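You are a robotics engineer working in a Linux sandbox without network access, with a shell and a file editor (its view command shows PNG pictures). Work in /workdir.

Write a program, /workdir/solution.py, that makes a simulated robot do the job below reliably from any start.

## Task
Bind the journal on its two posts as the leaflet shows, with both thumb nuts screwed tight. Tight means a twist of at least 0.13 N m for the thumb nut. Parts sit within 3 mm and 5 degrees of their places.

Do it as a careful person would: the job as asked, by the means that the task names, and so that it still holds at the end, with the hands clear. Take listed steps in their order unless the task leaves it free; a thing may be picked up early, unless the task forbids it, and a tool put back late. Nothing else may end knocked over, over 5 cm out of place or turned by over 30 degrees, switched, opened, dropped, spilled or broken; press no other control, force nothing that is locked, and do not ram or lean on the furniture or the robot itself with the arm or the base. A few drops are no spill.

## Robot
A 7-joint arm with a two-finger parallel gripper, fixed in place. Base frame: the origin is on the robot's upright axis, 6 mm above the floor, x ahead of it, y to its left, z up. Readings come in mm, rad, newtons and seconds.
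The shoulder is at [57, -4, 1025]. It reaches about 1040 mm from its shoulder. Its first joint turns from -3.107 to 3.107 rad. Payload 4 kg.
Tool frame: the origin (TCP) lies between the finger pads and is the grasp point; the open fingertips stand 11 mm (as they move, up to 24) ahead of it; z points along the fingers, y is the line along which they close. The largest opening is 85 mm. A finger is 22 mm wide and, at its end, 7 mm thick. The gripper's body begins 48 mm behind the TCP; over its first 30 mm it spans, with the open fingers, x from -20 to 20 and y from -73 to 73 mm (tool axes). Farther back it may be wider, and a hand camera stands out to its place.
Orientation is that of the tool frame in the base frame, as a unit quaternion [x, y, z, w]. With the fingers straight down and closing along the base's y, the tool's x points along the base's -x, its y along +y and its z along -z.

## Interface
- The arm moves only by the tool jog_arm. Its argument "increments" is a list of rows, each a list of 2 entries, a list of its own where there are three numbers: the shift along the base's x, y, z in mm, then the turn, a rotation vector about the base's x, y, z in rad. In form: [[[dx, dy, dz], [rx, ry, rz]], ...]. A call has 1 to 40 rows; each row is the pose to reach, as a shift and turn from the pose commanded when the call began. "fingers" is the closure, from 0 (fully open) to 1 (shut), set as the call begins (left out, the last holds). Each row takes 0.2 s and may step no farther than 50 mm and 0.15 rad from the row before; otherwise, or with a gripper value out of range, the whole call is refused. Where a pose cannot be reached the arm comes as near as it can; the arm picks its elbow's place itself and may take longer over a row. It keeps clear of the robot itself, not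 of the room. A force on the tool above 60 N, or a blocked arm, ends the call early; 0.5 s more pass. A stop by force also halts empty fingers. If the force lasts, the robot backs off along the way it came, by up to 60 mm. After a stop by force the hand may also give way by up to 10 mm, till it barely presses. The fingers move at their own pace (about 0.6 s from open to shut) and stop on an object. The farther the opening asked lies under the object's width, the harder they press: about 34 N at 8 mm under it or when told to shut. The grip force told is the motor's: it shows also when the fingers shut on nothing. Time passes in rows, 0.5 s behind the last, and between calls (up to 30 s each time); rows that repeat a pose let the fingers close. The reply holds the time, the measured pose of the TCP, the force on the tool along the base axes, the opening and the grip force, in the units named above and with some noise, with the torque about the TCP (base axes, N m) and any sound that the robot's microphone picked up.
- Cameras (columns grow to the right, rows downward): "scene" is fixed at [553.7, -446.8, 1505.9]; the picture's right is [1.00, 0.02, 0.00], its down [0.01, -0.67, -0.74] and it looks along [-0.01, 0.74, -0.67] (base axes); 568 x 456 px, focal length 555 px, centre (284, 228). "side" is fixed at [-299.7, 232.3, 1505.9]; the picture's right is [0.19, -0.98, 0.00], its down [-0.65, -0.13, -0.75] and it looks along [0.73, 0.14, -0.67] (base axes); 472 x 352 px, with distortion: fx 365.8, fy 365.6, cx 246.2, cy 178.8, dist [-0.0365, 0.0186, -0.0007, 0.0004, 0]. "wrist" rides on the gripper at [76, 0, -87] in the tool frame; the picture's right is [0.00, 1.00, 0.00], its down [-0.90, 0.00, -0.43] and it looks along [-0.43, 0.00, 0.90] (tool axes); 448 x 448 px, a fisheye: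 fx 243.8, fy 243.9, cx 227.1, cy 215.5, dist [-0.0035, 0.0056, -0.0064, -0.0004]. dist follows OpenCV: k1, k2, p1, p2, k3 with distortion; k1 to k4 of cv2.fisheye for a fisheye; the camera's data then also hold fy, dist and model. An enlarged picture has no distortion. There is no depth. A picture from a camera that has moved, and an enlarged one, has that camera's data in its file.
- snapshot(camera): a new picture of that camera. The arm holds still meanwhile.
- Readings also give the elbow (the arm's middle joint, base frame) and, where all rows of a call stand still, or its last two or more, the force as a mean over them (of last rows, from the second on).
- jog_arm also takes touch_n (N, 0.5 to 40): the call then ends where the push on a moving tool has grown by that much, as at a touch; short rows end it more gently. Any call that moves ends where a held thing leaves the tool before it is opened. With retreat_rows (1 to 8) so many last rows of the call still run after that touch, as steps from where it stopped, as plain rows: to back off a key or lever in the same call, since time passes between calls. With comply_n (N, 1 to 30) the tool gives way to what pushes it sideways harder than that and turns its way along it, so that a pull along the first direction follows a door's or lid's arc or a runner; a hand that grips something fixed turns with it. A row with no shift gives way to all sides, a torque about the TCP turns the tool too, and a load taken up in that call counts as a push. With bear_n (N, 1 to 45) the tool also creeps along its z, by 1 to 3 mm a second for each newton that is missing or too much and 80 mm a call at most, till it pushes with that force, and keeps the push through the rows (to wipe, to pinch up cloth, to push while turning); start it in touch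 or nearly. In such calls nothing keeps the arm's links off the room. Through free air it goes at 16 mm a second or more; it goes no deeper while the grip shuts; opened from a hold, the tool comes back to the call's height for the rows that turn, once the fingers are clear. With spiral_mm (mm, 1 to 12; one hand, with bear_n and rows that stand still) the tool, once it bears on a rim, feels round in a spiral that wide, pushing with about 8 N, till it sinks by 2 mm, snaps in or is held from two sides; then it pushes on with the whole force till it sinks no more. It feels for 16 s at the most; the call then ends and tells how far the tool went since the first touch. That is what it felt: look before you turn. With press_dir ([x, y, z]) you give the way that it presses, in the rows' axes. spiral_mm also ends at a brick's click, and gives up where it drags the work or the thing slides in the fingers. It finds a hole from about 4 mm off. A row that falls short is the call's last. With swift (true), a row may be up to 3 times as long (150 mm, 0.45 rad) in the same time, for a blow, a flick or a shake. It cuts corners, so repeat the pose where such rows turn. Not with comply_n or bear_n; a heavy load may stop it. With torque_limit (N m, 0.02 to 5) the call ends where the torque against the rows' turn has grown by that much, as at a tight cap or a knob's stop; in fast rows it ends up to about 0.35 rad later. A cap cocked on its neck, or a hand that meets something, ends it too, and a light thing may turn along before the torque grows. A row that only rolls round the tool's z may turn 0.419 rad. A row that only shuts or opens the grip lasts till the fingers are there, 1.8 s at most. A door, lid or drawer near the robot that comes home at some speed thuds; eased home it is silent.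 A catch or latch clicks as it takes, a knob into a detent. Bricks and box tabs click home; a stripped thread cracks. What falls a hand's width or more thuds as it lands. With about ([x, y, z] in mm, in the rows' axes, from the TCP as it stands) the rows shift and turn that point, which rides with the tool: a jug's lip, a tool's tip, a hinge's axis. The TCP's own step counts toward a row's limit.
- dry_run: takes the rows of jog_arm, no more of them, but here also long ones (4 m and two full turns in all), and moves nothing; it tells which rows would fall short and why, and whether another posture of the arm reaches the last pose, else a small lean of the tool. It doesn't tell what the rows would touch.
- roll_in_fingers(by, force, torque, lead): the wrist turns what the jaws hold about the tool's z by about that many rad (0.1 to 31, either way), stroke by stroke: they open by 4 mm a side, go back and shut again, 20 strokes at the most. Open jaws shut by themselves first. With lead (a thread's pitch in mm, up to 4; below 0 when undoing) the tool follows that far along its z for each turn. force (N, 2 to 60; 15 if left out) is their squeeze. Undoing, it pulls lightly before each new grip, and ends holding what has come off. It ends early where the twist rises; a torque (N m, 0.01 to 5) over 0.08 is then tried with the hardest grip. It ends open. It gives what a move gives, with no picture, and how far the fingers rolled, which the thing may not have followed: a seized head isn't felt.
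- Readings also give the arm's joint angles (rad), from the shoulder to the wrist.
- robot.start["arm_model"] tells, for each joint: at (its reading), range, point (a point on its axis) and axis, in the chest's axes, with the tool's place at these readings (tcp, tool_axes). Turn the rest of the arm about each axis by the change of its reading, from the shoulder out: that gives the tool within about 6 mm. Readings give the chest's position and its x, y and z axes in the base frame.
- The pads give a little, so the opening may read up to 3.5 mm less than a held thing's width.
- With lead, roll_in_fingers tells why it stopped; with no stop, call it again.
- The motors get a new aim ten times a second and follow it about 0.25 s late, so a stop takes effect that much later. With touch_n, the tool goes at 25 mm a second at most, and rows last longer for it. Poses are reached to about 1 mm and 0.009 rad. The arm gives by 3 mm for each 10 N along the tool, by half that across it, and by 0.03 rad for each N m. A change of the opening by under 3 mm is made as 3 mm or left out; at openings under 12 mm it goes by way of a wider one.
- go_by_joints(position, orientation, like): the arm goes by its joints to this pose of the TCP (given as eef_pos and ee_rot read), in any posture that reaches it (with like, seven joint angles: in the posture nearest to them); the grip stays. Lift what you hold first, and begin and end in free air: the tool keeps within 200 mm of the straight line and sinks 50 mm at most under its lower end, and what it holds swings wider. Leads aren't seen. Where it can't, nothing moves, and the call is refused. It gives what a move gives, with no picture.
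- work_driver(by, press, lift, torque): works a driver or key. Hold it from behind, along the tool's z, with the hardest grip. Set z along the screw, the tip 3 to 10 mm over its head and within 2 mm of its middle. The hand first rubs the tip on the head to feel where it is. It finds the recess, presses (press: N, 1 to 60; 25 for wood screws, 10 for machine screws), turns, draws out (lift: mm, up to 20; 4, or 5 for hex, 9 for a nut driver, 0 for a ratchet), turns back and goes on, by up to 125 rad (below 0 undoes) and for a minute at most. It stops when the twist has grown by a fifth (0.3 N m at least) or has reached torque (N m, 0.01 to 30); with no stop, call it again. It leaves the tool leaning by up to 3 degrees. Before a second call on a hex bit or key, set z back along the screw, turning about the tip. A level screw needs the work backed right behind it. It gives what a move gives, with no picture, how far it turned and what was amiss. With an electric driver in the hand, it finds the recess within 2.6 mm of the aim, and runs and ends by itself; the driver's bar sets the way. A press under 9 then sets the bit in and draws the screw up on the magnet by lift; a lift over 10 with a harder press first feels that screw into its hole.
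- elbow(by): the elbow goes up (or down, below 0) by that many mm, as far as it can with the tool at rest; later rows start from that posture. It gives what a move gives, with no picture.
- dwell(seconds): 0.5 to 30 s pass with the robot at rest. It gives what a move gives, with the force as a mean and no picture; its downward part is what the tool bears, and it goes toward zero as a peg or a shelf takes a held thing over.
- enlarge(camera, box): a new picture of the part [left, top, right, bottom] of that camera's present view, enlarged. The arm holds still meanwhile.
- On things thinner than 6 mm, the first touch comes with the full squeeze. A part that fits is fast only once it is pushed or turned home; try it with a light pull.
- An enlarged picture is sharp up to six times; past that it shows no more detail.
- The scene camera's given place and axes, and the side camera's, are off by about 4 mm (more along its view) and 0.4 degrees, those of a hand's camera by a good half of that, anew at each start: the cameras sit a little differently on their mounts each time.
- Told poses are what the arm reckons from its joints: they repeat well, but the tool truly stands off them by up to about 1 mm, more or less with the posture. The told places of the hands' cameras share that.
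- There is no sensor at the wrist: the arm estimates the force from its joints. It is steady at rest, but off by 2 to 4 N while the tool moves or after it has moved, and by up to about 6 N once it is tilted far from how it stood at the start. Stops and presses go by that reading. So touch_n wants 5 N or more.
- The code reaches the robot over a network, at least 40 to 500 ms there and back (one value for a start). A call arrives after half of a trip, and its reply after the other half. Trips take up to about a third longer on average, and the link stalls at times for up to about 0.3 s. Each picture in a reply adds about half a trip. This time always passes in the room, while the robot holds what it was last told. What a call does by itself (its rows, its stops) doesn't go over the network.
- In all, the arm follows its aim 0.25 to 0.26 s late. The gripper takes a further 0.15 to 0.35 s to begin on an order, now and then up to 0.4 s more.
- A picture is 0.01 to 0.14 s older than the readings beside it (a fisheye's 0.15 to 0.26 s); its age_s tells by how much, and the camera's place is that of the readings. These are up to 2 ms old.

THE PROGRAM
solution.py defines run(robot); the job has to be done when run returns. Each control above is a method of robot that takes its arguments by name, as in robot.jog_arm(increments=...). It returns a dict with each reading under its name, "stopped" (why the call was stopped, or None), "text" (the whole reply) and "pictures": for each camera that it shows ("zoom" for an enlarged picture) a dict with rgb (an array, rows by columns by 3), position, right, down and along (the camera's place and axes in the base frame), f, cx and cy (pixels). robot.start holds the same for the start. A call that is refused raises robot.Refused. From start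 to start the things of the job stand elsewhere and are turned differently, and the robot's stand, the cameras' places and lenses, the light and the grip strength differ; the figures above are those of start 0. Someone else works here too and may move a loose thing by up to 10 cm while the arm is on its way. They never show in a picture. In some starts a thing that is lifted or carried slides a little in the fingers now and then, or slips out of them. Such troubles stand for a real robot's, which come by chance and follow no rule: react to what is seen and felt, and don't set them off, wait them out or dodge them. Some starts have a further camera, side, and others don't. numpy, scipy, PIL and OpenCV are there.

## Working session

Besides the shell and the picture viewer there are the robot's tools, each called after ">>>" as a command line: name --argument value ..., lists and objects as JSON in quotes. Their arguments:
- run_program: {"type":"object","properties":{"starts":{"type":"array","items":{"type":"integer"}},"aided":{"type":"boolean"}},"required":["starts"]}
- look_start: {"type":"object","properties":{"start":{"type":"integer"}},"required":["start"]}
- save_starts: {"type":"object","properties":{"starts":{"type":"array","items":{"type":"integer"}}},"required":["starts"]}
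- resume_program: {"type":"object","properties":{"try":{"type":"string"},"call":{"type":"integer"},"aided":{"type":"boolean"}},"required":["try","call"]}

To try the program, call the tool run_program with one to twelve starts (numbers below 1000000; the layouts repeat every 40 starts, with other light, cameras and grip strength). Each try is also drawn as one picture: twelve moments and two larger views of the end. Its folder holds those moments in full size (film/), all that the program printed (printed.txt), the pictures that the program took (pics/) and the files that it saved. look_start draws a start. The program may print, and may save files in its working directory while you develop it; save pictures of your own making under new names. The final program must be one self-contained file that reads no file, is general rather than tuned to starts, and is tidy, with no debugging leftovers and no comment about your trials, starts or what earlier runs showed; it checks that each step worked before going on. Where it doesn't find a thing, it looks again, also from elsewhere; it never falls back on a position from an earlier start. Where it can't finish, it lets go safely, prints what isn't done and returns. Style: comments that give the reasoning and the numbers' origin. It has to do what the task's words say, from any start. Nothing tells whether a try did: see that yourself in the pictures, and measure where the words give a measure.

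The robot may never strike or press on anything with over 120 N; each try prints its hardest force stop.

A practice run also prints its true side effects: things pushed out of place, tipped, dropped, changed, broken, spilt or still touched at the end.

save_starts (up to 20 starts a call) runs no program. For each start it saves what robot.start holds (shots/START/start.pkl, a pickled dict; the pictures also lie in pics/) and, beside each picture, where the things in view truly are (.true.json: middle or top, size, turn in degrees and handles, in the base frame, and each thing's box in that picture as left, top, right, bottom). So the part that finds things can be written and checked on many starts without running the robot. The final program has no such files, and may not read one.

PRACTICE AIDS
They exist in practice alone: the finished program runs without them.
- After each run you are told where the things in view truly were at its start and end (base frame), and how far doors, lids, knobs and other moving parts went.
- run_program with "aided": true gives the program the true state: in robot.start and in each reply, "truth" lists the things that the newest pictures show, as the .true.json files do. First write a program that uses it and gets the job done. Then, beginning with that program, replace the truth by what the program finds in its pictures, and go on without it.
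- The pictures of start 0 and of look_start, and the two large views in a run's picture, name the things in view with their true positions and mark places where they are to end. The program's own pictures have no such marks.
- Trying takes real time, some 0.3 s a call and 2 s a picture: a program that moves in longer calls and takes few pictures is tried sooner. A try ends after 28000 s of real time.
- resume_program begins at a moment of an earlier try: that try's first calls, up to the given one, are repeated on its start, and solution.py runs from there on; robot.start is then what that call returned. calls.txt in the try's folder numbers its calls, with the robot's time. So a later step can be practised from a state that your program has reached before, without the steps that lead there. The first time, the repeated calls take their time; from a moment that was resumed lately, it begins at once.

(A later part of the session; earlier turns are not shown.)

View /workdir/runs/028_start48/film.png

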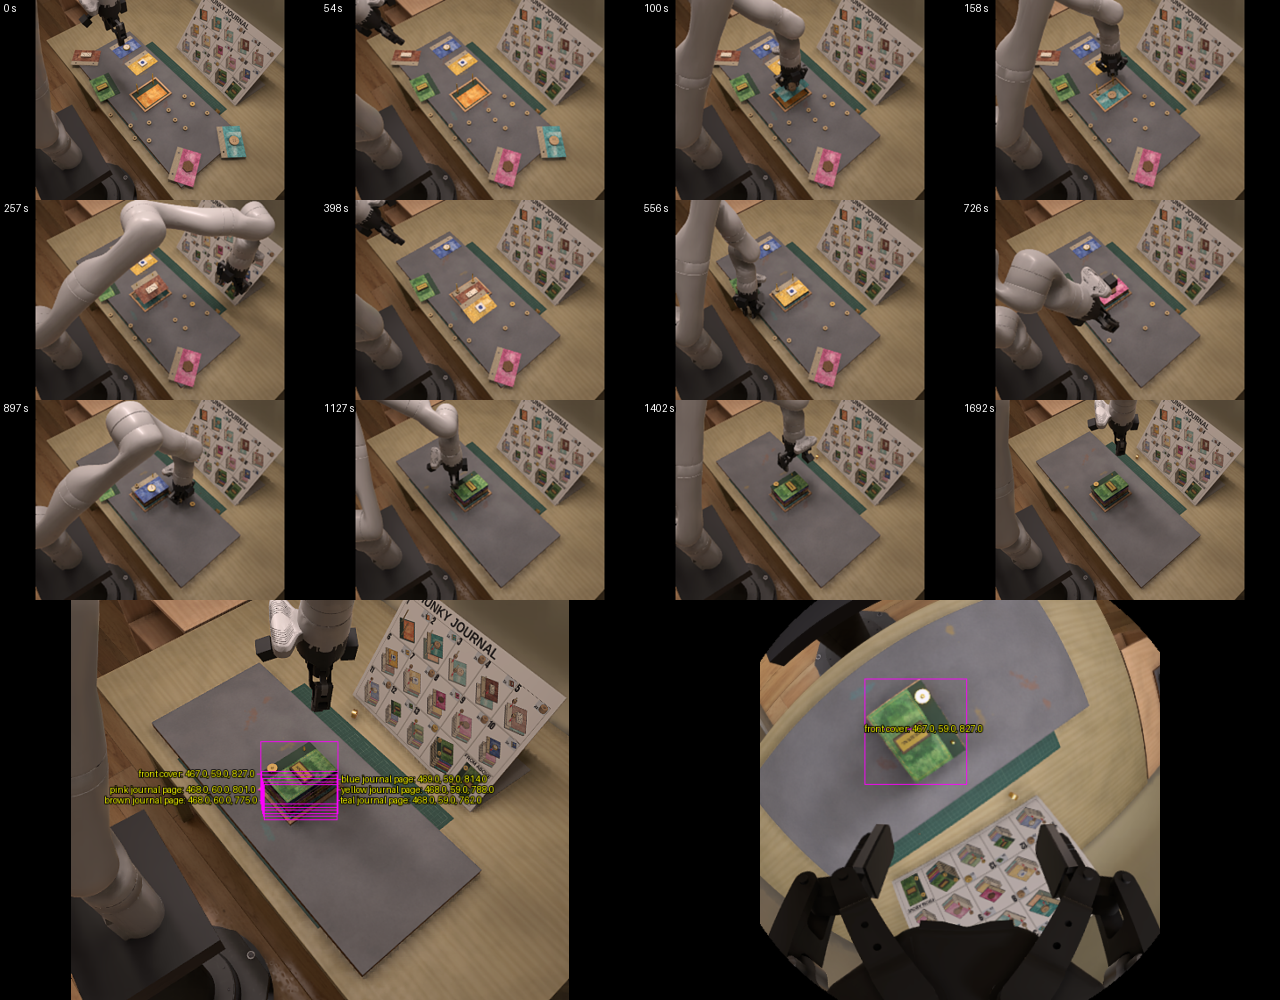

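```bash
cd /workdir && wc -l src/*.py && cat src/a_head.py src/b_parts.py
```

```text
  134 src/a_head.py
   97 src/b_parts.py
  202 src/c_vision.py
  290 src/d_find.py
  159 src/e_arm.py
  151 src/f_plan.py
  765 src/g_job.py
 1798 total
"""Bind the chunky journal on its two posts and screw both thumb nuts tight.

The leaflet's steps: teal, brown, yellow, pink and blue page, each followed by a spacer bead on
either post, then the front cover and the two nuts.

Everything is found with the wrist camera, by fitting the parts' edges to enlarged pictures. Each
part is looked at just before it is gripped, measured again in the fingers together with the post
tips, lowered with a force guard and checked where it lies. A part that can't be gripped square (too
far away, or lying on its side) is first set down upright on a free spot.

Units are mm, rad and N. A pose is a 4 x 4 matrix. The board frame has its origin on the board's top
in the middle of the jig, x from the posts to the pages' free edge, y towards the leaflet.
"""
import itertools
from contextlib import suppress
from dataclasses import dataclass
from functools import lru_cache

import cv2
import numpy as np
from scipy.optimize import least_squares
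from scipy.spatial.transform import Rotation

DEG = np.pi / 180
X, Y, Z = np.eye(3)


class Setback(Exception):
    """A step didn't work, but the job can go on after a new look."""


class GiveUp(Exception):
    """The job can't be finished."""


# ---------------------------------------------------------------------------------------- geometry

def pose_of(position=(0, 0, 0), rotation=np.eye(3)):
    pose = np.eye(4)
    pose[:3, :3], pose[:3, 3] = rotation, position
    return pose


def turn(vector):
    return Rotation.from_rotvec(vector).as_matrix()


def turn_vector(rotation):
    return Rotation.from_matrix(rotation).as_rotvec()


def inverse(pose):
    return pose_of(-pose[:3, :3].T @ pose[:3, 3], pose[:3, :3].T)


def apply(pose, points):
    return np.asarray(points) @ pose[:3, :3].T + pose[:3, 3]


def shifted(pose, by):
    """The pose moved along the axes that it is given in."""
    return pose_of(by) @ pose


def nudged(pose, step):
    """The pose moved along (step[:3]) and turned about (step[3:]) its own axes."""
    return pose @ pose_of(step[:3], turn(step[3:]))


def unit(vectors):
    vectors = np.asarray(vectors, float)
    return vectors / np.maximum(np.linalg.norm(vectors, axis=-1, keepdims=True), 1e-12)


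def wrap(angle):
    return (angle + np.pi) % (2 * np.pi) - np.pi


def angle_between(a, b):
    return float(np.arccos(np.clip(unit(a) @ unit(b), -1, 1)))


def swing(a, b):
    """The smallest turn, as a vector, that takes direction a to direction b."""
    return unit(np.cross(a, b)) * angle_between(a, b)


def heading(rotation):
    return float(np.arctan2(rotation[1, 0], rotation[0, 0]))


def level(pose):
    """The pose with its z axis set upright."""
    return pose_of(pose[:3, 3], turn(swing(pose[:3, 2], Z)) @ pose[:3, :3])


def fingers_down(yaw=0.0, lean=(0, 0, 0)):
    """Tool axes with the fingers down, turned about the vertical and then leant by a turn vector."""
    return turn(lean) @ turn(Z * yaw) @ np.diag([-1.0, 1.0, -1.0])


def yaw_and_lean(rotation):
    """The inverse of fingers_down."""
    lean = swing(-Z, rotation[:, 2])
    return heading(turn(-lean) @ rotation @ np.diag([-1.0, 1.0, -1.0])), lean


def rectangle(x0, x1, y0, y1):
    return np.array([[x0, y0], [x1, y0], [x1, y1], [x0, y1]], float)


def polygon(radius, corners, centre=(0, 0), phase=0.0):
    angles = phase + np.arange(corners) * 2 * np.pi / corners
    return np.c_[np.cos(angles), np.sin(angles)] * radius + centre


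def at_height(outline, z):
    return np.c_[outline, np.full(len(outline), float(z))]


def inside(outline, points, margin=0.0):
    """Which points lie, seen from above, in a convex anticlockwise outline grown by the margin."""
    along = unit(np.roll(outline, -1, 0) - outline)
    offsets = np.asarray(points)[..., None, :2] - outline
    return (along[:, 1] * offsets[..., 0] - along[:, 0] * offsets[..., 1]).max(-1) <= margin


def sight_crossings(points, eye):
    """Where the lines from the eye to the points cross the plane z = 0."""
    return points + (eye - points) * (points[..., 2:] / (points[..., 2:] - eye[2]))


def grid_points(*axes):
    return np.stack(np.meshgrid(*axes), -1).reshape(-1, len(axes))


# ----------------------------------------------------------------- the parts and the hand, as sizes
# All sizes were measured in rectified wrist pictures, good to about 0.3 mm.

BOARD = rectangle(-380, 380, -160, 160)
TABLE_Z = -18.0                                   # the board is this thick
TABLE_FRONT = -205.0
LEAFLET = np.array([[-210, 228, TABLE_Z], [320, 228, TABLE_Z], [320, 360, 260], [-210, 360, 260]])  # at its nearest
JIG, JIG_HEIGHT = rectangle(-56.5, 56.5, -74, 74), 10.0
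SHEET, SHEET_THICKNESS = rectangle(-47.5, 47.5, -65, 65), 3.0    # pages and covers alike
PRINT = rectangle(-23.5, 47.5, -65, 65)           # the coloured part, beside the spine strip
PANEL = rectangle(-23, 43.25, -60.25, 60.25)      # the orange paper inside the back cover
PANEL_Z = 3.3
HOLES, HOLE_RADIUS = np.array([[-35.5, -42.0], [-35.5, 42.0]]), 3.2
POST_HEIGHT, POST_RADIUS, TIP_RADIUS = 81.0, 2.45, 1.5           # the tip is chamfered to a flat
THREAD = 10.0                                     # the threaded length; it ends in a small step
PITCH = 0.8                                       # that of an M5 thread, as the posts are 5 mm thick
TIGHT = 0.13                                      # N m, from the task
ORNAMENT_X = 11.5                                 # each page's ornament is the only thing to grip
BEVEL = 0.7                                       # its rounded edge shows this far below its top
RING_HEIGHT = 10.0                                # beads and nuts alike


@dataclass(frozen=True, eq=False)
class Page:
    """A kind of page. Its frame: the middle of the upper face, z up, x away from the holes."""
    name: str
    colours: tuple        # typical RGB of the print and of the ornament
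    ornament: np.ndarray  # outline
    height: float         # of the ornament
    grips: tuple          # directions in which the fingers can close on it, in degrees from x


@dataclass(frozen=True)
class Ring:
    """A bead or a nut. Its frame: the middle, z along the bore."""
    name: str
    radius: float
    bore: float           # radius


def _block(length, width):
    return rectangle(ORNAMENT_X - length / 2, ORNAMENT_X + length / 2, -width / 2, width / 2)


_ANY_WAY = tuple(range(0, 180, 15))
PAGES = (  # in the leaflet's order
    Page("teal page", ((80, 137, 129), (165, 132, 91)), polygon(19.0, 32, (ORNAMENT_X, 0)), 10, _ANY_WAY),
    Page("brown page", ((132, 84, 55), (185, 168, 148)), _block(25, 50), 10, (0, 90)),
    Page("yellow page", ((203, 160, 68), (184, 178, 175)), _block(34, 34), 10, (0, 90)),
    Page("pink page", ((170, 91, 116), (103, 68, 45)), polygon(22.0, 6, (ORNAMENT_X, 0), 30 * DEG), 10, (0, 60, 120)),
    Page("blue page", ((79, 93, 142), (198, 181, 158)), polygon(17.7, 32, (ORNAMENT_X, 0)), 10, _ANY_WAY),
    Page("front cover", ((96, 127, 70), (158, 126, 62)), _block(50, 28), 9, (0, 90)),
)
BEAD = Ring("spacer bead", 8.85, 3.0)
NUT = Ring("thumb nut", 10.74, 3.15)


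@dataclass(eq=False)
class Thing:
    kind: object              # a Page or a Ring
    pose: np.ndarray
    evidence: float = 0       # for a ring, see ring_evidence
    board: np.ndarray = None  # the board's pose as it showed beside a ring that lies near its edge


CAMERA_MOUNT = pose_of([75.7, 0.1, -87.3],        # as drawn; the true one is calibrated at each start
                       turn(Y * -25.5 * DEG) @ np.array([[0.0, -1, 0], [1, 0, 0], [0, 0, 1]]))
STROKE = 85.0                                     # the widest opening
PAD_HALF_WIDTH = 11.0
PALM_Z = -48.0


def fingertip_z(opening):
    """The fingers swing on 57 mm links, so their tips advance from 11 to 24 mm as they close."""
    return 11 + 0.96 * (np.sqrt(57.15 ** 2 - (opening / 2 - 4.95) ** 2) - 43.1)


def hand_boxes(opening):
    """The hand as boxes (low corner, high corner) in the tool frame; the first four are the fingers."""
    half, tip = opening / 2, fingertip_z(opening)
    one_side = [((-11, half, tip - 37), (11, half + 7.5, tip)),             # pad
                ((-9, half + 7, tip - 37), (9, half + 14, tip - 5)),        # the finger's back
                ((-15, half - 3, tip - 55), (15, half + 34, tip - 32)),     # knuckle
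                ((-18, 5, -95), (18, 73, tip - 55))]                        # links
    boxes = []
    for (x0, y0, z0), (x1, y1, z1) in one_side:
        boxes += [((x0, y0, z0), (x1, y1, z1)), ((x0, -y1, z0), (x1, -y0, z1))]
    boxes += [((-20, -38, -100), (20, 38, PALM_Z)),                         # palm
              ((-54, -16, -121), (-30, 16, -80)),                           # plug
              ((-38, -38, -200), (38, 38, -98)),                            # body
              ((-48, -48, -350), (48, 48, -200)),                           # wrist
              ((37, -49, -168), (78, 49, -130)),                            # the arm's own camera
              ((38, -15, -122), (98, 15, -79))]                             # hand camera
    return np.array(boxes, float)
```

```bash
cd /workdir && cat src/e_arm.py src/f_plan.py
```

```text
# ----------------------------------------------------------------------------------------- the arm

class Arm:
    """Moves, grip and pictures, in absolute poses."""

    def __init__(self, robot):
        self.robot = robot
        self.correction = np.eye(4)  # from the camera's told pose to its true one
        self.fisheye = robot.start["pictures"]["wrist"]
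        model = robot.start["arm_model"]
        points = np.array(model["point"])
        self.shoulder = np.array([*points[0, :2], points[1, 2]]) + robot.start["chest position"]
        self.upper_arm = np.linalg.norm(points[3] - points[1])
        self.forearm = np.linalg.norm(points[5] - points[3])
        self.hand = np.linalg.norm(model["tcp"] - points[5])
        self.read(robot.start)
        self.aim = self.pose.copy()

    def read(self, reply):
        self.pose = pose_of(reply["eef_pos"], Rotation.from_quat(reply["ee_rot"]).as_matrix())
        self.joints = np.array(reply["joint angles"])
        self.opening = float(reply["opening"])
        self.force = np.array(reply.get("mean force", reply["contact_force"]))
        self.stopped = reply.get("stopped")
        return reply

    def outwards(self, point):
        return unit((point - self.shoulder) * [1, 1, 0])

    def posture(self, pose):
        """Joint angles for a tool pose with the elbow straight up; None if that is out of reach or
        near a joint's end or a singularity."""
        wrist = pose[:3, 3] - self.hand * pose[:3, 2] - self.shoulder
        span, a, b = np.linalg.norm(wrist), self.upper_arm, self.forearm
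        bend = np.arccos(np.clip((span ** 2 - a * a - b * b) / (2 * a * b), -1, 1))
        swivel = np.arctan2(wrist[1], wrist[0])
        lift = np.arccos(wrist[2] / span) - np.arctan2(b * np.sin(bend), a + b * np.cos(bend))
        rest = (turn(Z * swivel) @ turn(Y * (lift + bend))).T @ pose[:3, :3]
        twist, nod = -np.arctan2(rest[1, 2], rest[0, 2]), np.arccos(np.clip(rest[2, 2], -1, 1))
        if not (0.3 < bend < 2.45 and 0.3 < nod < 1.95 and abs(twist) < 1.5):
            return None
        return np.array([swivel, lift, 0, bend, twist, nod, wrap(np.pi - np.arctan2(rest[2, 1], -rest[2, 0]))])

    def strain(self, pose, since=None):
        """A cost for choosing between poses: roll to get there, and nearness to the joints' ends."""
        joints, before = self.posture(pose), None if since is None else self.posture(since)
        if joints is None:
            return np.inf
        return (1.5 * abs(joints[6] - (self.joints if before is None else before)[6]) + 150 * max(0, abs(joints[6]) - 2.85)
                + 25 * max(0, 0.55 - joints[3]) + 40 * max(0, joints[3] - 2.3) + 3 * abs(joints[4]))

    def way_to(self, goal):
        """The tool's pose on the straight way to the goal, as a function of the share done. The tool
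        rolls in the direction that keeps the last joint, which can't go all round, off its ends."""
        start = self.aim
        (yaw, lean), (end_yaw, end_lean) = yaw_and_lean(start[:3, :3]), yaw_and_lean(goal[:3, :3])
        roll = wrap(end_yaw - yaw)
        joints = self.posture(goal)
        if joints is not None:
            # With the fingers down, the last joint's angle is the yaw less the first joint's.
            ends_at = self.joints[6] + roll - swing(self.outwards(start[:3, 3]), self.outwards(goal[:3, 3]))[2]
            roll += 2 * np.pi * round((joints[6] - ends_at) / (2 * np.pi))
        return lambda share: pose_of(start[:3, 3] + share * (goal[:3, 3] - start[:3, 3]),
                                     fingers_down(yaw + share * roll, lean + share * (end_lean - lean)))

    def jog(self, poses, **options):
        """One call through these poses. Rows count from the pose last commanded, which the arm
        rounds to 0.8 mm and 0.009 rad; so that aim is kept, and only held to within half such a
        step of the readings."""
        rows = [[(pose[:3, 3] - self.aim[:3, 3]).tolist(),
                 turn_vector(pose[:3, :3] @ self.aim[:3, :3].T).tolist()] for pose in poses]
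        reply = self.read(self.robot.jog_arm(increments=rows, **options))
        off = poses[-1][:3, 3] - self.pose[:3, 3]
        off_turn = turn_vector(poses[-1][:3, :3] @ self.pose[:3, :3].T)
        short = np.linalg.norm(off) > 5 or np.linalg.norm(off_turn) > 0.03
        if reply["stopped"] or short:
            self.aim = self.pose.copy()
            return False
        self.aim = pose_of(self.pose[:3, 3] + np.clip(off, -0.55, 0.55),
                           turn(np.clip(off_turn, -0.007, 0.007)) @ self.pose[:3, :3])
        return True

    def follow(self, poses, pace, **options):
        """Go along densely given poses at pace mm (or 0.12 rad) a row. False if the arm stopped."""
        poses = [self.aim, *poses]
        lengths = [max(np.linalg.norm(b[:3, 3] - a[:3, 3]) / pace,
                       np.linalg.norm(turn_vector(b[:3, :3] @ a[:3, :3].T)) / 0.12, 1e-6)
                   for a, b in zip(poses, poses[1:])]
        done = np.r_[0, np.cumsum(lengths)]
        rows = []
        for mark in np.linspace(0, done[-1], int(np.ceil(done[-1])) + 1)[1:]:
            i = min(np.searchsorted(done, mark) - 1, len(lengths) - 1)
            a, b, share = poses[i], poses[i + 1], (mark - done[i]) / lengths[i]
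            rows.append(pose_of(a[:3, 3] + share * (b[:3, 3] - a[:3, 3]),
                                turn(share * turn_vector(b[:3, :3] @ a[:3, :3].T)) @ a[:3, :3]))
        rows.append(rows[-1])  # lets the arm settle before a picture
        # 24 rows turn by less than half a turn, where a rotation vector would flip.
        return all(self.jog(rows[i:i + 24], **options) for i in range(0, len(rows), 24))

    def move(self, goal, pace=30, **options):
        return self.follow([goal], pace, **options)

    def roll(self, by, torque):
        """Screw on what is between the fingers. Returns whether the twist rose to the torque."""
        self.read(self.robot.roll_in_fingers(by=by, lead=PITCH if by > 0 else -PITCH, torque=torque))
        self.aim = self.pose.copy()
        return "torque asked" in (self.stopped or "")

    def set_opening(self, opening):
        closure = float(np.clip(1 - opening / STROKE, 0, 1))
        self.jog([self.aim] * 3, fingers=closure)

    def open_to(self, opening):
        if abs(self.opening - opening) > 3:  # the gripper leaves out smaller changes
            self.set_opening(opening)

    def by_joints(self, goal):
        """Go to a pose in free air and end with the elbow straight up. False if that can't be done."""
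        joints = self.posture(goal)
        if joints is not None:
            with suppress(self.robot.Refused):
                self.read(self.robot.go_by_joints(position=goal[:3, 3].tolist(), like=joints.tolist(),
                                                  orientation=Rotation.from_matrix(goal[:3, :3]).as_quat().tolist()))
                self.aim = self.pose.copy() if self.stopped else goal
                return not self.stopped
        return False

    def raise_elbow(self):
        """Jogging lets the elbow drift sideways, which uses up the wrist's range."""
        joints = self.posture(self.aim)
        if joints is not None and np.abs(joints - self.joints)[:3].max() > 0.3:
            self.by_joints(self.aim)

    def unfold(self):
        """Lean the upper arm forward to 0.3 rad, at about 400 mm of reach for each rad: from upright,
        a jog to the side swings it the wrong way round."""
        joints = self.posture(self.aim)
        if joints is not None and joints[1] < 0.2:
            self.by_joints(shifted(self.aim, turn(Z * joints[0]) @ X * 400 * (0.3 - joints[1])))

    def picture(self, points):
        """An enlargement that takes in these points, as far as they are in the camera's field."""
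        local = apply(inverse(self.pose @ CAMERA_MOUNT @ self.correction), points)
        off_axis = np.arctan2(np.hypot(local[:, 0], local[:, 1]), local[:, 2])
        lens = self.fisheye
        pixels = unit(local[:, :2]) * lens["f"] * off_axis[:, None] + [lens["cx"], lens["cy"]]
        size = np.array(lens["rgb"].shape[1::-1])
        low, high = np.clip(pixels.min(0), 0, size), np.clip(pixels.max(0), 0, size)
        half = np.maximum((high - low) / 2, size / 14)  # past six times it gets no sharper
        middle = np.clip((low + high) / 2, half, size - half)
        box = [int(round(value)) for value in (*(middle - half), *(middle + half))]
        reply = self.robot.enlarge(camera="wrist", box=box)
        return View(reply["pictures"]["zoom"], self.correction, self.opening)

    def picture_round(self, point, radius):
        return self.picture(point + at_height(polygon(radius, 12), 0))



# ---------------------------------------------------------------------------------------- planning

@lru_cache(None)
def hand_points(opening):
    """Points on the faces of the hand that can meet something below it, denser on the fingers."""
    points = []
    for index, (low, high) in enumerate(hand_boxes(opening)):
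        spacing = 2.5 if index < 4 else 5 if high[2] > -90 else 10
        xs, ys, zs = (np.linspace(a, b, int(np.ceil((b - a) / spacing)) + 1) for a, b in zip(low, high))
        points += [grid_points(xs, ys, zs[-1:]), grid_points(xs[[0, -1]], ys, zs[::-2])]
    return np.concatenate(points)


@lru_cache(None)
def body_points(kind):
    """Points on a part's underside or rims."""
    if isinstance(kind, Page):
        return grid_points(np.linspace(*SHEET[:2, 0], 20), np.linspace(*SHEET[1:3, 1], 27), [-SHEET_THICKNESS])
    return np.concatenate([at_height(polygon(kind.radius, 24), side * RING_HEIGHT / 2) for side in (-1, 1)])


class Terrain:
    """The heights of all that the hand could hit, on a 1 mm grid in the board frame. A pose that is
    clear of it can also be reached from straight above."""
    ORIGIN, SIZE = np.array([-620, -380]), np.array([1240, 860])

    def __init__(self, board, tips, things, margin, post_margins):
        self.to_board = inverse(board)
        self.heights = np.full(self.SIZE[::-1], TABLE_Z, np.float32)
        self.add(at_height(BOARD, 0), margin / 2)
        self.add(at_height(SHEET, SHEET_THICKNESS), 0)  # the back cover, and the jig's rails round it
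        for a, b in zip(range(4), (1, 2, 3, 0)):
            self.add(at_height(np.array([JIG[a], JIG[b], SHEET[b], SHEET[a]]), JIG_HEIGHT), margin)
        self.add(LEAFLET, margin)
        for tip, post_margin in zip(apply(self.to_board, tips), post_margins):
            self.add(at_height(polygon(POST_RADIUS, 8, tip[:2]), POST_HEIGHT), post_margin)
        for thing in things:
            self.add_thing(thing, margin)

    def add(self, corners, margin):
        """Raise the ground to a flat top with these corners, grown by the margin."""
        hull = cv2.convexHull(np.float32(corners[:, :2]))[:, 0]
        low = np.clip(hull.min(0) - margin - self.ORIGIN, 0, self.SIZE).astype(int)
        high = np.clip(hull.max(0) + margin - self.ORIGIN + 2, 0, self.SIZE).astype(int)
        grid = np.dstack(np.meshgrid(np.arange(low[0], high[0]), np.arange(low[1], high[1]))) + self.ORIGIN
        plane = np.linalg.lstsq(at_height(corners[:, :2], 1), corners[:, 2], rcond=None)[0]
        top = np.where(inside(hull, grid, margin), grid @ plane[:2] + plane[2], -np.inf)
        window = self.heights[low[1]:high[1], low[0]:high[0]]
        np.maximum(window, top, out=window, casting="unsafe")

    def add_thing(self, thing, margin, ornament=True):
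        pose = self.to_board @ thing.pose
        if isinstance(thing.kind, Ring):
            rims = apply(pose, body_points(thing.kind))
            self.add(at_height(rims[:, :2], rims[:, 2].max()), margin)
            return
        self.add(apply(pose, at_height(SHEET, 0)), margin)
        if ornament:
            self.add(apply(pose, at_height(thing.kind.ornament, thing.kind.height)), margin + 2)

    def under(self, local):
        cells = np.clip(np.rint(local[:, :2] - self.ORIGIN), 0, self.SIZE - 1).astype(int)
        return self.heights[cells[:, 1], cells[:, 0]]

    def clearance(self, pose, points):
        """How far the points, given in the pose's frame, are above the ground at the least."""
        local = apply(self.to_board @ pose, points)
        return float((local[:, 2] - self.under(local)).min())

    def hand_clearance(self, tool, width):
        """The same for the hand, all the way from open to shut on a thing of this width."""
        return min(self.clearance(tool, hand_points(round(opening))) for opening in (width - 1, width + PLAY))


PLAY = 12.0      # the fingers open by this much more than a thing's width
GAP = 1.5        # the fingertips stay this far over a floor: poses are true to about 1 mm
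LOOK = 65.0      # the close look is taken from this far above the grasp
LEEWAY = 3.0     # mm and degrees by which a load may sit otherwise than planned
HOVER = 4.0      # a part's underside waits this far over the post tips


def grips(thing):
    """The ways in which the pads can take a thing: closing direction, width, and the middle and the
    direction of the 10 mm line along which they touch it."""
    axis = thing.pose[:3, 2] * (1 if thing.pose[2, 2] >= 0 else -1)
    if isinstance(thing.kind, Page):
        middle = apply(thing.pose, [ORNAMENT_X, 0, thing.kind.height / 2])
        for angle in thing.kind.grips:
            across = turn(Z * angle * DEG) @ X
            closing = thing.pose[:3, :3] @ across
            if abs(closing[2]) < 0.55:  # else the lower finger would come down on the ornament
                yield closing, np.ptp(thing.kind.ornament @ across[:2]), middle, axis
        return
    # Level across its diameter, starting along the board's edge where a tilted ring leans on it.
    across = unit(np.cross(Z, axis)) if axis[2] < 0.995 else unit(np.cross(axis, thing.pose[:3, 1]))
    for angle in _ANY_WAY:
        closing = turn(axis * angle * DEG) @ across
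        if abs(closing[2]) < 0.2:
            yield closing, 2 * thing.kind.radius, thing.pose[:3, 3], axis
    if axis[2] < 0.2:
        yield axis, RING_HEIGHT, thing.pose[:3, 3], Z  # by its faces, only to fetch it into the open


def grasp_options(thing):
    """Tool axes round each grip, with the line of touch at some place across the pad. Yields a cost
    for how far that is from square and central, and the rest as for grips."""
    for closing, width, middle, line in grips(thing):
        down = unit(closing * closing[2] - Z)
        square = float(swing(down, -line) @ closing)
        leans = [lean for lean in np.arange(-42, 43, 7) * DEG if abs(lean - square) > 3 * DEG]
        for lean in leans + [square] * (abs(square) < 45 * DEG):
            along = turn(closing * lean) @ down
            cost = 12 * min(abs(lean - square), 0.7) + 6 * abs(lean)
            for way, offset in itertools.product((closing, -closing), (0, 3, -3, 5.5, -5.5, 8, -8, 10, -10)):
                axes = np.array([np.cross(way, along), way, along]).T
                yield cost + 0.4 * abs(offset), axes, offset, width, middle, line


def pad_overlap(tool, width, middle, line):
    """How many mm of the line of touch lie well within the pad."""
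    x, _, z = apply(inverse(tool), middle + np.outer(np.linspace(-4.5, 4.5, 10), line)).T
    return float(np.clip(np.minimum(PAD_HALF_WIDTH - np.abs(x), fingertip_z(width) - z) / 3, 0, 1).sum())


def facing_hand(kind, held):
    """A pose in the tool frame, turned over for a ring whose z points away from the hand."""
    return nudged(held, [0, 0, 0, np.pi, 0, 0]) if isinstance(kind, Ring) and held[2, 2] > 0 else held


def release_attitude(kind, held, width):
    """How to set a thing down on a flat floor so that it ends flat: a cost and the tool's axes.

    A ring falls flat from a tilt of under 60 degrees (its diameter against its height), so the tool
    needn't lean all the way, which the camera wouldn't allow. A ring held by its faces stays on its side.
    """
    if isinstance(kind, Page):
        return 0.0, held[:3, :3].T
    if abs(held[1, 2]) > 0.7:
        return 60.0, fingers_down()
    options = [(np.inf, fingers_down())]
    for lean in np.arange(-60, 61, 5) * DEG:
        axes = fingers_down(0, Y * lean)
        tilt = np.arccos(min(1.0, abs((axes @ held[:3, 2])[2])))
        drop = (apply(held, body_points(kind)) @ axes[2]).min() - (hand_points(round(width)) @ axes[2]).min() + GAP
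        if tilt < 51 * DEG and drop < 7:
            options.append((12 * tilt ** 2 + max(drop, 0) + 4 * abs(lean), axes))
    return min(options, key=lambda option: option[0])
```

```bash
cd /workdir && sed -n 1,330p src/g_job.py
```

```text
# ----------------------------------------------------------------------------------------- the job

STEPS = [step for page in PAGES for step in
         [(page, None)] + [(NUT if page is PAGES[-1] else BEAD, post) for post in (0, 1)]]
TOUCH = 8.0           # N; the force estimate wanders by up to 4 N while the tool moves
HINT, SURE = 12, 26   # evidence for a ring: marks and corners reach 20, a flat ring has 38 or more


@dataclass(eq=False)
class Load:
    """What the fingers hold."""
    kind: object
    width: float
    held: np.ndarray      # its pose in the tool frame

    @property
    def points(self):
        return apply(self.held, body_points(self.kind))

    @property
    def underside(self):
        return SHEET_THICKNESS if isinstance(self.kind, Page) else RING_HEIGHT / 2

    @property
    def holes(self):
        """Their lower mouths, in its own frame."""
        return at_height(HOLES if isinstance(self.kind, Page) else np.zeros((1, 2)), -self.underside)


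@dataclass(eq=False)
class Grasp:
    tool: np.ndarray
    load: Load
    direct: bool          # whether the thing can go on the posts like this, without being set down


class Job:
    def __init__(self, robot):
        self.arm = Arm(robot)
        self.board = None   # pose
        self.tips = None    # where the posts' tips were last seen; the journal has 2 mm of play in the jig
        self.loose = []     # things known to lie about
        self.bound = []     # things on the posts
        self.load = None
        self.fumbles = []   # tool poses of grasps that have failed in this step

    # ------------------------------------------------------------------------------------ moving

    def terrain(self, margin):
        return Terrain(self.board, self.tips, self.loose + self.bound, margin, (margin + 4,) * 2)

    def go(self, goal, pace=20, **options):
        """A straight move that has to arrive."""
        if not self.arm.move(goal, pace, **options):
            raise Setback(f"a move ended early ({self.arm.stopped or 'out of reach'})")

    def rise(self, by):
        self.go(shifted(self.arm.aim, Z * by))

    def travel(self, goal):
        """Go anywhere, no higher than needed, so that a part that slips doesn't fall far."""
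        arm = self.arm
        way = arm.way_to(goal)
        poses = [way(share) for share in np.linspace(0, 1, 100)]
        lifts = np.zeros(len(poses))
        if self.board is not None:
            terrain = self.terrain(8)
            np.maximum(terrain.heights, 15, out=terrain.heights)  # a loose thing may have been moved
            points = hand_points(round(arm.opening))
            points = np.r_[points, self.load.points] if self.load else points
            lifts = np.array([10 - terrain.clearance(pose, points) for pose in poses]).clip(0)
            # The arm cuts corners, so it rises 20 mm early and on a slope.
            swept = np.array([apply(pose, [[0, 0, 0], [90, 0, 0]]) for pose in poses])
            gone = np.r_[0, np.linalg.norm(np.diff(swept, axis=0), axis=2).max(1).cumsum()]
            lifts = (lifts - 0.7 * (np.abs(gone - gone[:, None]) - 20).clip(0)).max(1)
        path = [shifted(pose, Z * lift) for pose, lift in zip(poses, lifts)]
        if lifts[0] > 6:
            self.go(path[0], 30)
        if not arm.follow(path + [goal] * int(lifts[-1] <= 6), 35):
            raise Setback(f"a move ended early ({arm.stopped or 'out of reach'})")
        if lifts[-1] > 6:
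            self.go(goal)

    def look_from(self, eye, target, out):
        """Bring the camera to the eye, with its axis on the target and the picture's top towards out,
        or as near to that as the joints allow. The fingers open, so that they hide little."""
        arm = self.arm
        for pull, roll in itertools.product(sorted(range(-200, 400, 20), key=abs), (0, 0.6, -0.6)):
            place = eye - arm.outwards(eye) * pull
            along = unit(target - place)
            down = turn(along * roll) @ unit(along * (along @ out) - out)
            tool = pose_of(place, np.array([np.cross(down, along), down, along]).T) @ inverse(CAMERA_MOUNT)
            if arm.strain(tool) < 15:
                high_up = min(tool[2, 3], arm.aim[2, 3]) > target[2] + 250
                if not (high_up and arm.by_joints(tool)):
                    self.travel(tool)
                    arm.raise_elbow()
                arm.open_to(STROKE)
                return
        raise Setback("the camera can't be brought there")

    # ----------------------------------------------------------------------------------- finding

    def pages(self):
        return [thing for thing in self.loose + self.bound if isinstance(thing.kind, Page)]

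    def find_board(self):
        """Find the jig from above, and calibrate the wrist camera on it."""
        arm = self.arm
        # The room's camera looks at the work; a table is about 750 mm high.
        scene = arm.robot.start["pictures"]["scene"]
        work = scene["position"] + scene["along"] * (755 - scene["position"][2]) / scene["along"][2]
        for swivel in (0, 0.45, -0.45, 0.9, -0.9):
            out = turn(Z * swivel) @ arm.outwards(work)
            centre = np.array([*(arm.shoulder + out * 500)[:2], work[2]])
            self.board = None
            try:
                self.look_from(centre + Z * 470, centre - out * 150, out)
                score, board = find_jig(arm.picture_round(centre, 420), centre)
                if score > 0.5 and self.calibrate_on(board):
                    return
            except Setback as setback:
                print(f"Looking for the jig: {setback}.")
        raise GiveUp("the jig wasn't found")

    def calibrate_on(self, board):
        arm = self.arm
        views = [arm.picture_round(board[:3, 3], 120)]
        board = slide_model(views[0], jig_model, board, 12, blur=1.5)[1]
        self.set_board(fit_edges(views[0], jig_model, board, (6, 4, 2, 1), (9, 9, 20, 1e-4, 1e-4, 0.2)))
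        if edge_support(views[0], jig_model, self.board) < 0.45:
            return False
        # Rolls show the camera's place across the tool, leans its place along it.
        out = arm.outwards(self.board[:3, 3])
        for roll, outward, sideways in ((0, 0, 0), (1.5, 0.1, 0.38), (1.5, 0.1, -0.38),
                                        (0, 0.4, 0), (-1.5, 0.1, -0.38), (-1.5, 0.1, 0.38)):
            axes = fingers_down(np.arctan2(out[1], out[0]) + np.pi + roll, np.cross(out, Z) * outward + out * sideways)
            self.travel(pose_of(apply(self.board, [5, 0, 0]) - axes @ [30, 0, 150], axes))
            views.append(arm.picture(apply(self.board, at_height(JIG * 1.12, 0))))
        arm.correction, board, misfit = calibrate(views, self.board)
        self.set_board(board)
        return misfit < 0.8

    def set_board(self, pose):
        self.board, self.tips = pose, apply(pose, at_height(HOLES, POST_HEIGHT))

    def take_stock(self, kind):
        """Map the loose things anew, from over the board's front edge. If the thing wanted is missing,
        or any ring (a stray one might get buried in the stack), look harder from before and behind."""
        self.loose = []
        for y, aim, thorough in ((-135, -125, False), (-290, -90, True), (110, -70, True)):
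            if self.lacks(kind, BEAD, NUT):
                self.survey(y, aim, thorough)

    def survey(self, y, aim, thorough):
        """Add to the map what shows from over either half of the board, looking from y to aim (in the
        board frame). Only a thorough survey looks on top of the pages, in the jig and far out on the table."""
        hints = []
        half_width, back = (345, 320) if thorough else (285, 230)
        first = 200 if apply(inverse(self.board), self.arm.pose[:3, 3])[0] > 0 else -200
        out = self.board[:3, 1] * (-1 if aim > y + 100 else 1)  # this keeps the tool near plumb
        for x in (first, -first):
            try:
                self.look_from(apply(self.board, [x, y, 420]), apply(self.board, [x, aim, 0]), out)
            except Setback:
                continue
            xs, ys = np.arange(x - half_width, x + half_width, 1.5), np.arange(TABLE_FRONT - 10, back, 1.5)
            quarters = [rectangle(a[0] - 10, a[-1] + 10, b[0] - 10, b[-1] + 10)
                        for a, b in itertools.product(np.array_split(xs, 2), np.array_split(ys, 2))]
            tiles = [self.arm.picture(apply(self.board, at_height(quarter, 0))) for quarter in quarters]
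            self.find_pages(tiles, xs[::2], ys[::2], thorough)
            hints += self.find_rings(tiles, xs, ys, thorough)
        self.arm.unfold()
        looked_at = []
        for ring in sorted(hints, key=lambda thing: -thing.evidence):
            if self.lacks(BEAD, NUT) and len(looked_at) < 8 and self.is_new(ring, looked_at):
                looked_at.append(ring)
                if self.look_at_face(ring) and self.is_new(ring):
                    self.loose.append(ring)

    def find_pages(self, tiles, xs, ys, thorough):
        frame = shifted(self.board, Z * 13)  # the height of an ornament on the board
        image, covered = top_view(tiles, frame, xs, ys)
        clues = [(score, page, apply(frame, [xs[column], ys[row], 0])) for page in PAGES
                 for score, row, column in peaks(ornament_scores(image, xs[1] - xs[0], page) * covered,
                                                 0.12 if thorough else 0.2, 2, 14)]
        for _, page, ornament in sorted(clues, key=lambda clue: -clue[0]):
            if any(thing.kind is page or (thing in self.loose and np.linalg.norm(
                    apply(inverse(thing.pose), ornament)[:2]) < 40) for thing in self.pages()):
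                continue
            view = self.arm.picture_round(ornament, 125 if thorough else 105)
            # A page that has slipped may lean on the stack, lie on it or hang on the posts, at any height.
            for heights in [(), (0, 25, 50, 75)] if near_jig(self.board, ornament) else [()]:
                pose = search_page(view, page, ornament, 12, [self.board[2, 3] + height for height in heights])
                if page_shows(view, page, pose, self.board):
                    self.loose.append(Thing(page, pose))
                    break

    def floors(self, view, point):
        """The heights in the board frame of what a ring that shows at this point could be lying on."""
        tops = [(self.board, BOARD), (shifted(self.board, Z * SHEET_THICKNESS), SHEET)]
        tops += [(pose_of(tip - Z * THREAD), polygon(1, 8)) for tip in self.tips]  # caught where the thread ends
        for page in self.pages():
            tops += [(page.pose, SHEET), (page.pose @ pose_of(Z * page.kind.height), page.kind.ornament)]
        heights = []
        for pose, outline in sorted(tops, key=lambda top: -top[0][2, 3]):
            middle = view.onto_plane(view.project(point), apply(pose, Z * RING_HEIGHT / 2), pose[:3, 2])
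            if inside(outline, apply(inverse(pose), middle), 10):
                heights.append(round(middle[2] - RING_HEIGHT / 2 - self.board[2, 3], 1))
            if inside(outline, apply(inverse(pose), middle), -10):
                return heights
        return heights + [TABLE_Z]

    def find_rings(self, tiles, xs, ys, thorough):
        """Map the rings that clearly lie flat, and return the hints of others."""
        frame = shifted(self.board, Z * 5)
        image, covered = top_view(tiles, frame, xs, ys)
        grid = np.dstack(np.meshgrid(xs, ys))
        leaflet = LEAFLET[:, :2] * [1.4, 1]  # it rises, so it shows wider; its drawings would pass for rings
        free = covered & (grid[..., 1] > TABLE_FRONT + 4) & ~inside(leaflet, grid, 12)
        if not thorough:
            sheets = [apply(page.pose, at_height(SHEET, 0)) for page in self.pages()]
            for corners in sheets + [apply(self.board, at_height(JIG, JIG_HEIGHT))]:
                outline = apply(inverse(frame), tiles[0].onto_plane(tiles[0].project(corners), frame[:3, 3]))
                free &= ~inside(outline[:, :2], grid, 3)
        zooms, hints = [], []
        cell = xs[1] - xs[0]
        scores = np.maximum(blob_scores(image, cell), bore_scores(image, cell)) * free
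        for _, row, column in peaks(scores, 0.25, 60 if thorough else 28, 17 / cell):
            if not self.lacks(BEAD, NUT):
                break
            point = apply(frame, [xs[column], ys[row], 0])
            around = point + at_height(polygon(22, 8), 0)
            view = next((zoom for zoom in zooms if zoom.shows(around).all()), None)
            if view is None:
                view = self.arm.picture(around)
                zooms.append(view)
            ring = search_ring(view, point, self.board, self.floors(view, point), 7)
            if ring and ring.evidence > HINT and self.is_new(ring):
                clear = ring.evidence > SURE and abs(ring.pose[2, 2]) > 0.95 and not self.fumbled(ring)
                (self.loose if clear else hints).append(ring)
        return hints

    def is_new(self, ring, others=()):
        """Whether a ring is neither on the map, nor one of the others, nor in its place on a post."""
        local = apply(inverse(self.board), ring.pose[:3, 3])
        caught = ring.kind is BEAD and STEPS[len(self.bound)][0] is BEAD and local[2] > POST_HEIGHT - THREAD
        if np.linalg.norm(local[:2] - HOLES, axis=1).min() < 9 and not caught:
            return False
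        return all(np.linalg.norm((thing.pose - ring.pose)[:2, 3]) > 13
                   for thing in [*self.loose, *others] if isinstance(thing.kind, Ring))

    def fumbled(self, thing):
        return sum(np.linalg.norm((tool - thing.pose)[:2, 3]) < 20 for tool in self.fumbles)

    def lacks(self, *kinds):
        """Whether fewer things of one of these kinds are known than the steps to come need."""
        needed, known = [kind for kind, _ in STEPS[len(self.bound):]], [thing.kind for thing in self.loose]
        return any(known.count(kind) < needed.count(kind) for kind in kinds)

    def look_at_face(self, ring):
        """From above, a ring on its side is a mere rectangle, like many a mark. So look closely at its
        faces, first at the one that is turned away from the board, whose edge may hide the other."""
        point, axis = ring.pose[:3, 3], ring.pose[:3, 2]
        sides = [unit((way + 1e-3 * X) * [1, 1, 0]) for way in (axis, -axis) if way[2] > -0.2]
        for side in sorted(sides, key=lambda side: inside(BOARD, apply(inverse(self.board), point + 20 * side))):
            with suppress(Setback):
                self.look_from(point + 110 * side + 230 * Z, point, side)
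                if self.look_closely(ring):
                    return True
        return False

    def choose(self, kind, post):
        """The handiest loose thing of a kind that can be gripped. One that lies on a page goes first."""
        def cost(thing):
            place = thing.pose[:3, 3]
            return (np.linalg.norm((place - self.board[:3, 3])[:2]) + 500 * (abs(thing.pose[2, 2]) < 0.95)
                    + 300 * self.fumbled(thing)
                    - 5000 * any(inside(SHEET, apply(inverse(page.pose), place), 2) for page in self.pages()))

        for fresh in (False, True):
            if fresh:
                self.take_stock(kind)
            for thing in sorted((thing for thing in self.loose if thing.kind is kind), key=cost):
                grasp = self.plan_grasp(thing, post)
                if grasp:
                    return thing, grasp
        raise GiveUp(f"no {kind.name} was found that can be gripped")

    def look_closely(self, thing):
        """Measure a thing anew from just above it. False if it isn't there."""
        if isinstance(thing.kind, Page):
            view = self.arm.picture(apply(thing.pose, at_height(SHEET * 1.25, 0)))
            guess = slide_model(view, page_model(thing.kind), thing.pose, 10, thing.pose[:3, 2], 1.5)[1]
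            pose = fit_page(view, thing.kind, guess)
            if not page_shows(view, thing.kind, pose, self.board):
                pose = search_page(view, thing.kind, apply(thing.pose, [ORNAMENT_X, 0, thing.kind.height]), 20)
                if not page_shows(view, thing.kind, pose, self.board):
                    return False
            thing.pose = pose
            return True
        point, board = thing.pose[:3, 3], self.board
        for reach in (7, 22):
            view = self.arm.picture_round(point, reach + 19)
            if not inside(BOARD, apply(inverse(board), point), -20):
                board = fit_edges(view, board_model, self.board, (3, 1.5, 0.8), (2, 2, 0.01, 1e-5, 1e-5, 1e-5))
            found = search_ring(view, point, board, self.floors(view, point), reach)
            if found and found.evidence > SURE:
                thing.kind, thing.pose, thing.evidence, thing.board = found.kind, found.pose, found.evidence, board
                return True
        return False

    # ---------------------------------------------------------------------------------- planning

    def seat(self, kind, post):
        """Where the next thing of this kind belongs."""
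        pages = sum(isinstance(thing.kind, Page) for thing in self.bound)
        layers = SHEET_THICKNESS + pages * (SHEET_THICKNESS + RING_HEIGHT)  # up to the top of the rings
        if isinstance(kind, Ring):
            return pose_of(self.tips[post] + Z * (layers - RING_HEIGHT / 2 - POST_HEIGHT), self.board[:3, :3])
        across = unit(self.tips[1] - self.tips[0])
        spine = pose_of(self.tips.mean(0), np.array([np.cross(across, Z), across, Z]).T)
        return spine @ pose_of([-HOLES[0, 0], 0, layers + SHEET_THICKNESS - POST_HEIGHT])

    def posts_terrain(self, post, leeway=0):
        """A ring's own post passes between the fingers."""
        margins = [1.5 if index == post else 6 - leeway for index in (0, 1)]
        return Terrain(self.board, self.tips, self.bound, 2 - leeway / 2, margins)

    def shortfall(self, load, tool, terrain, leeway):
```

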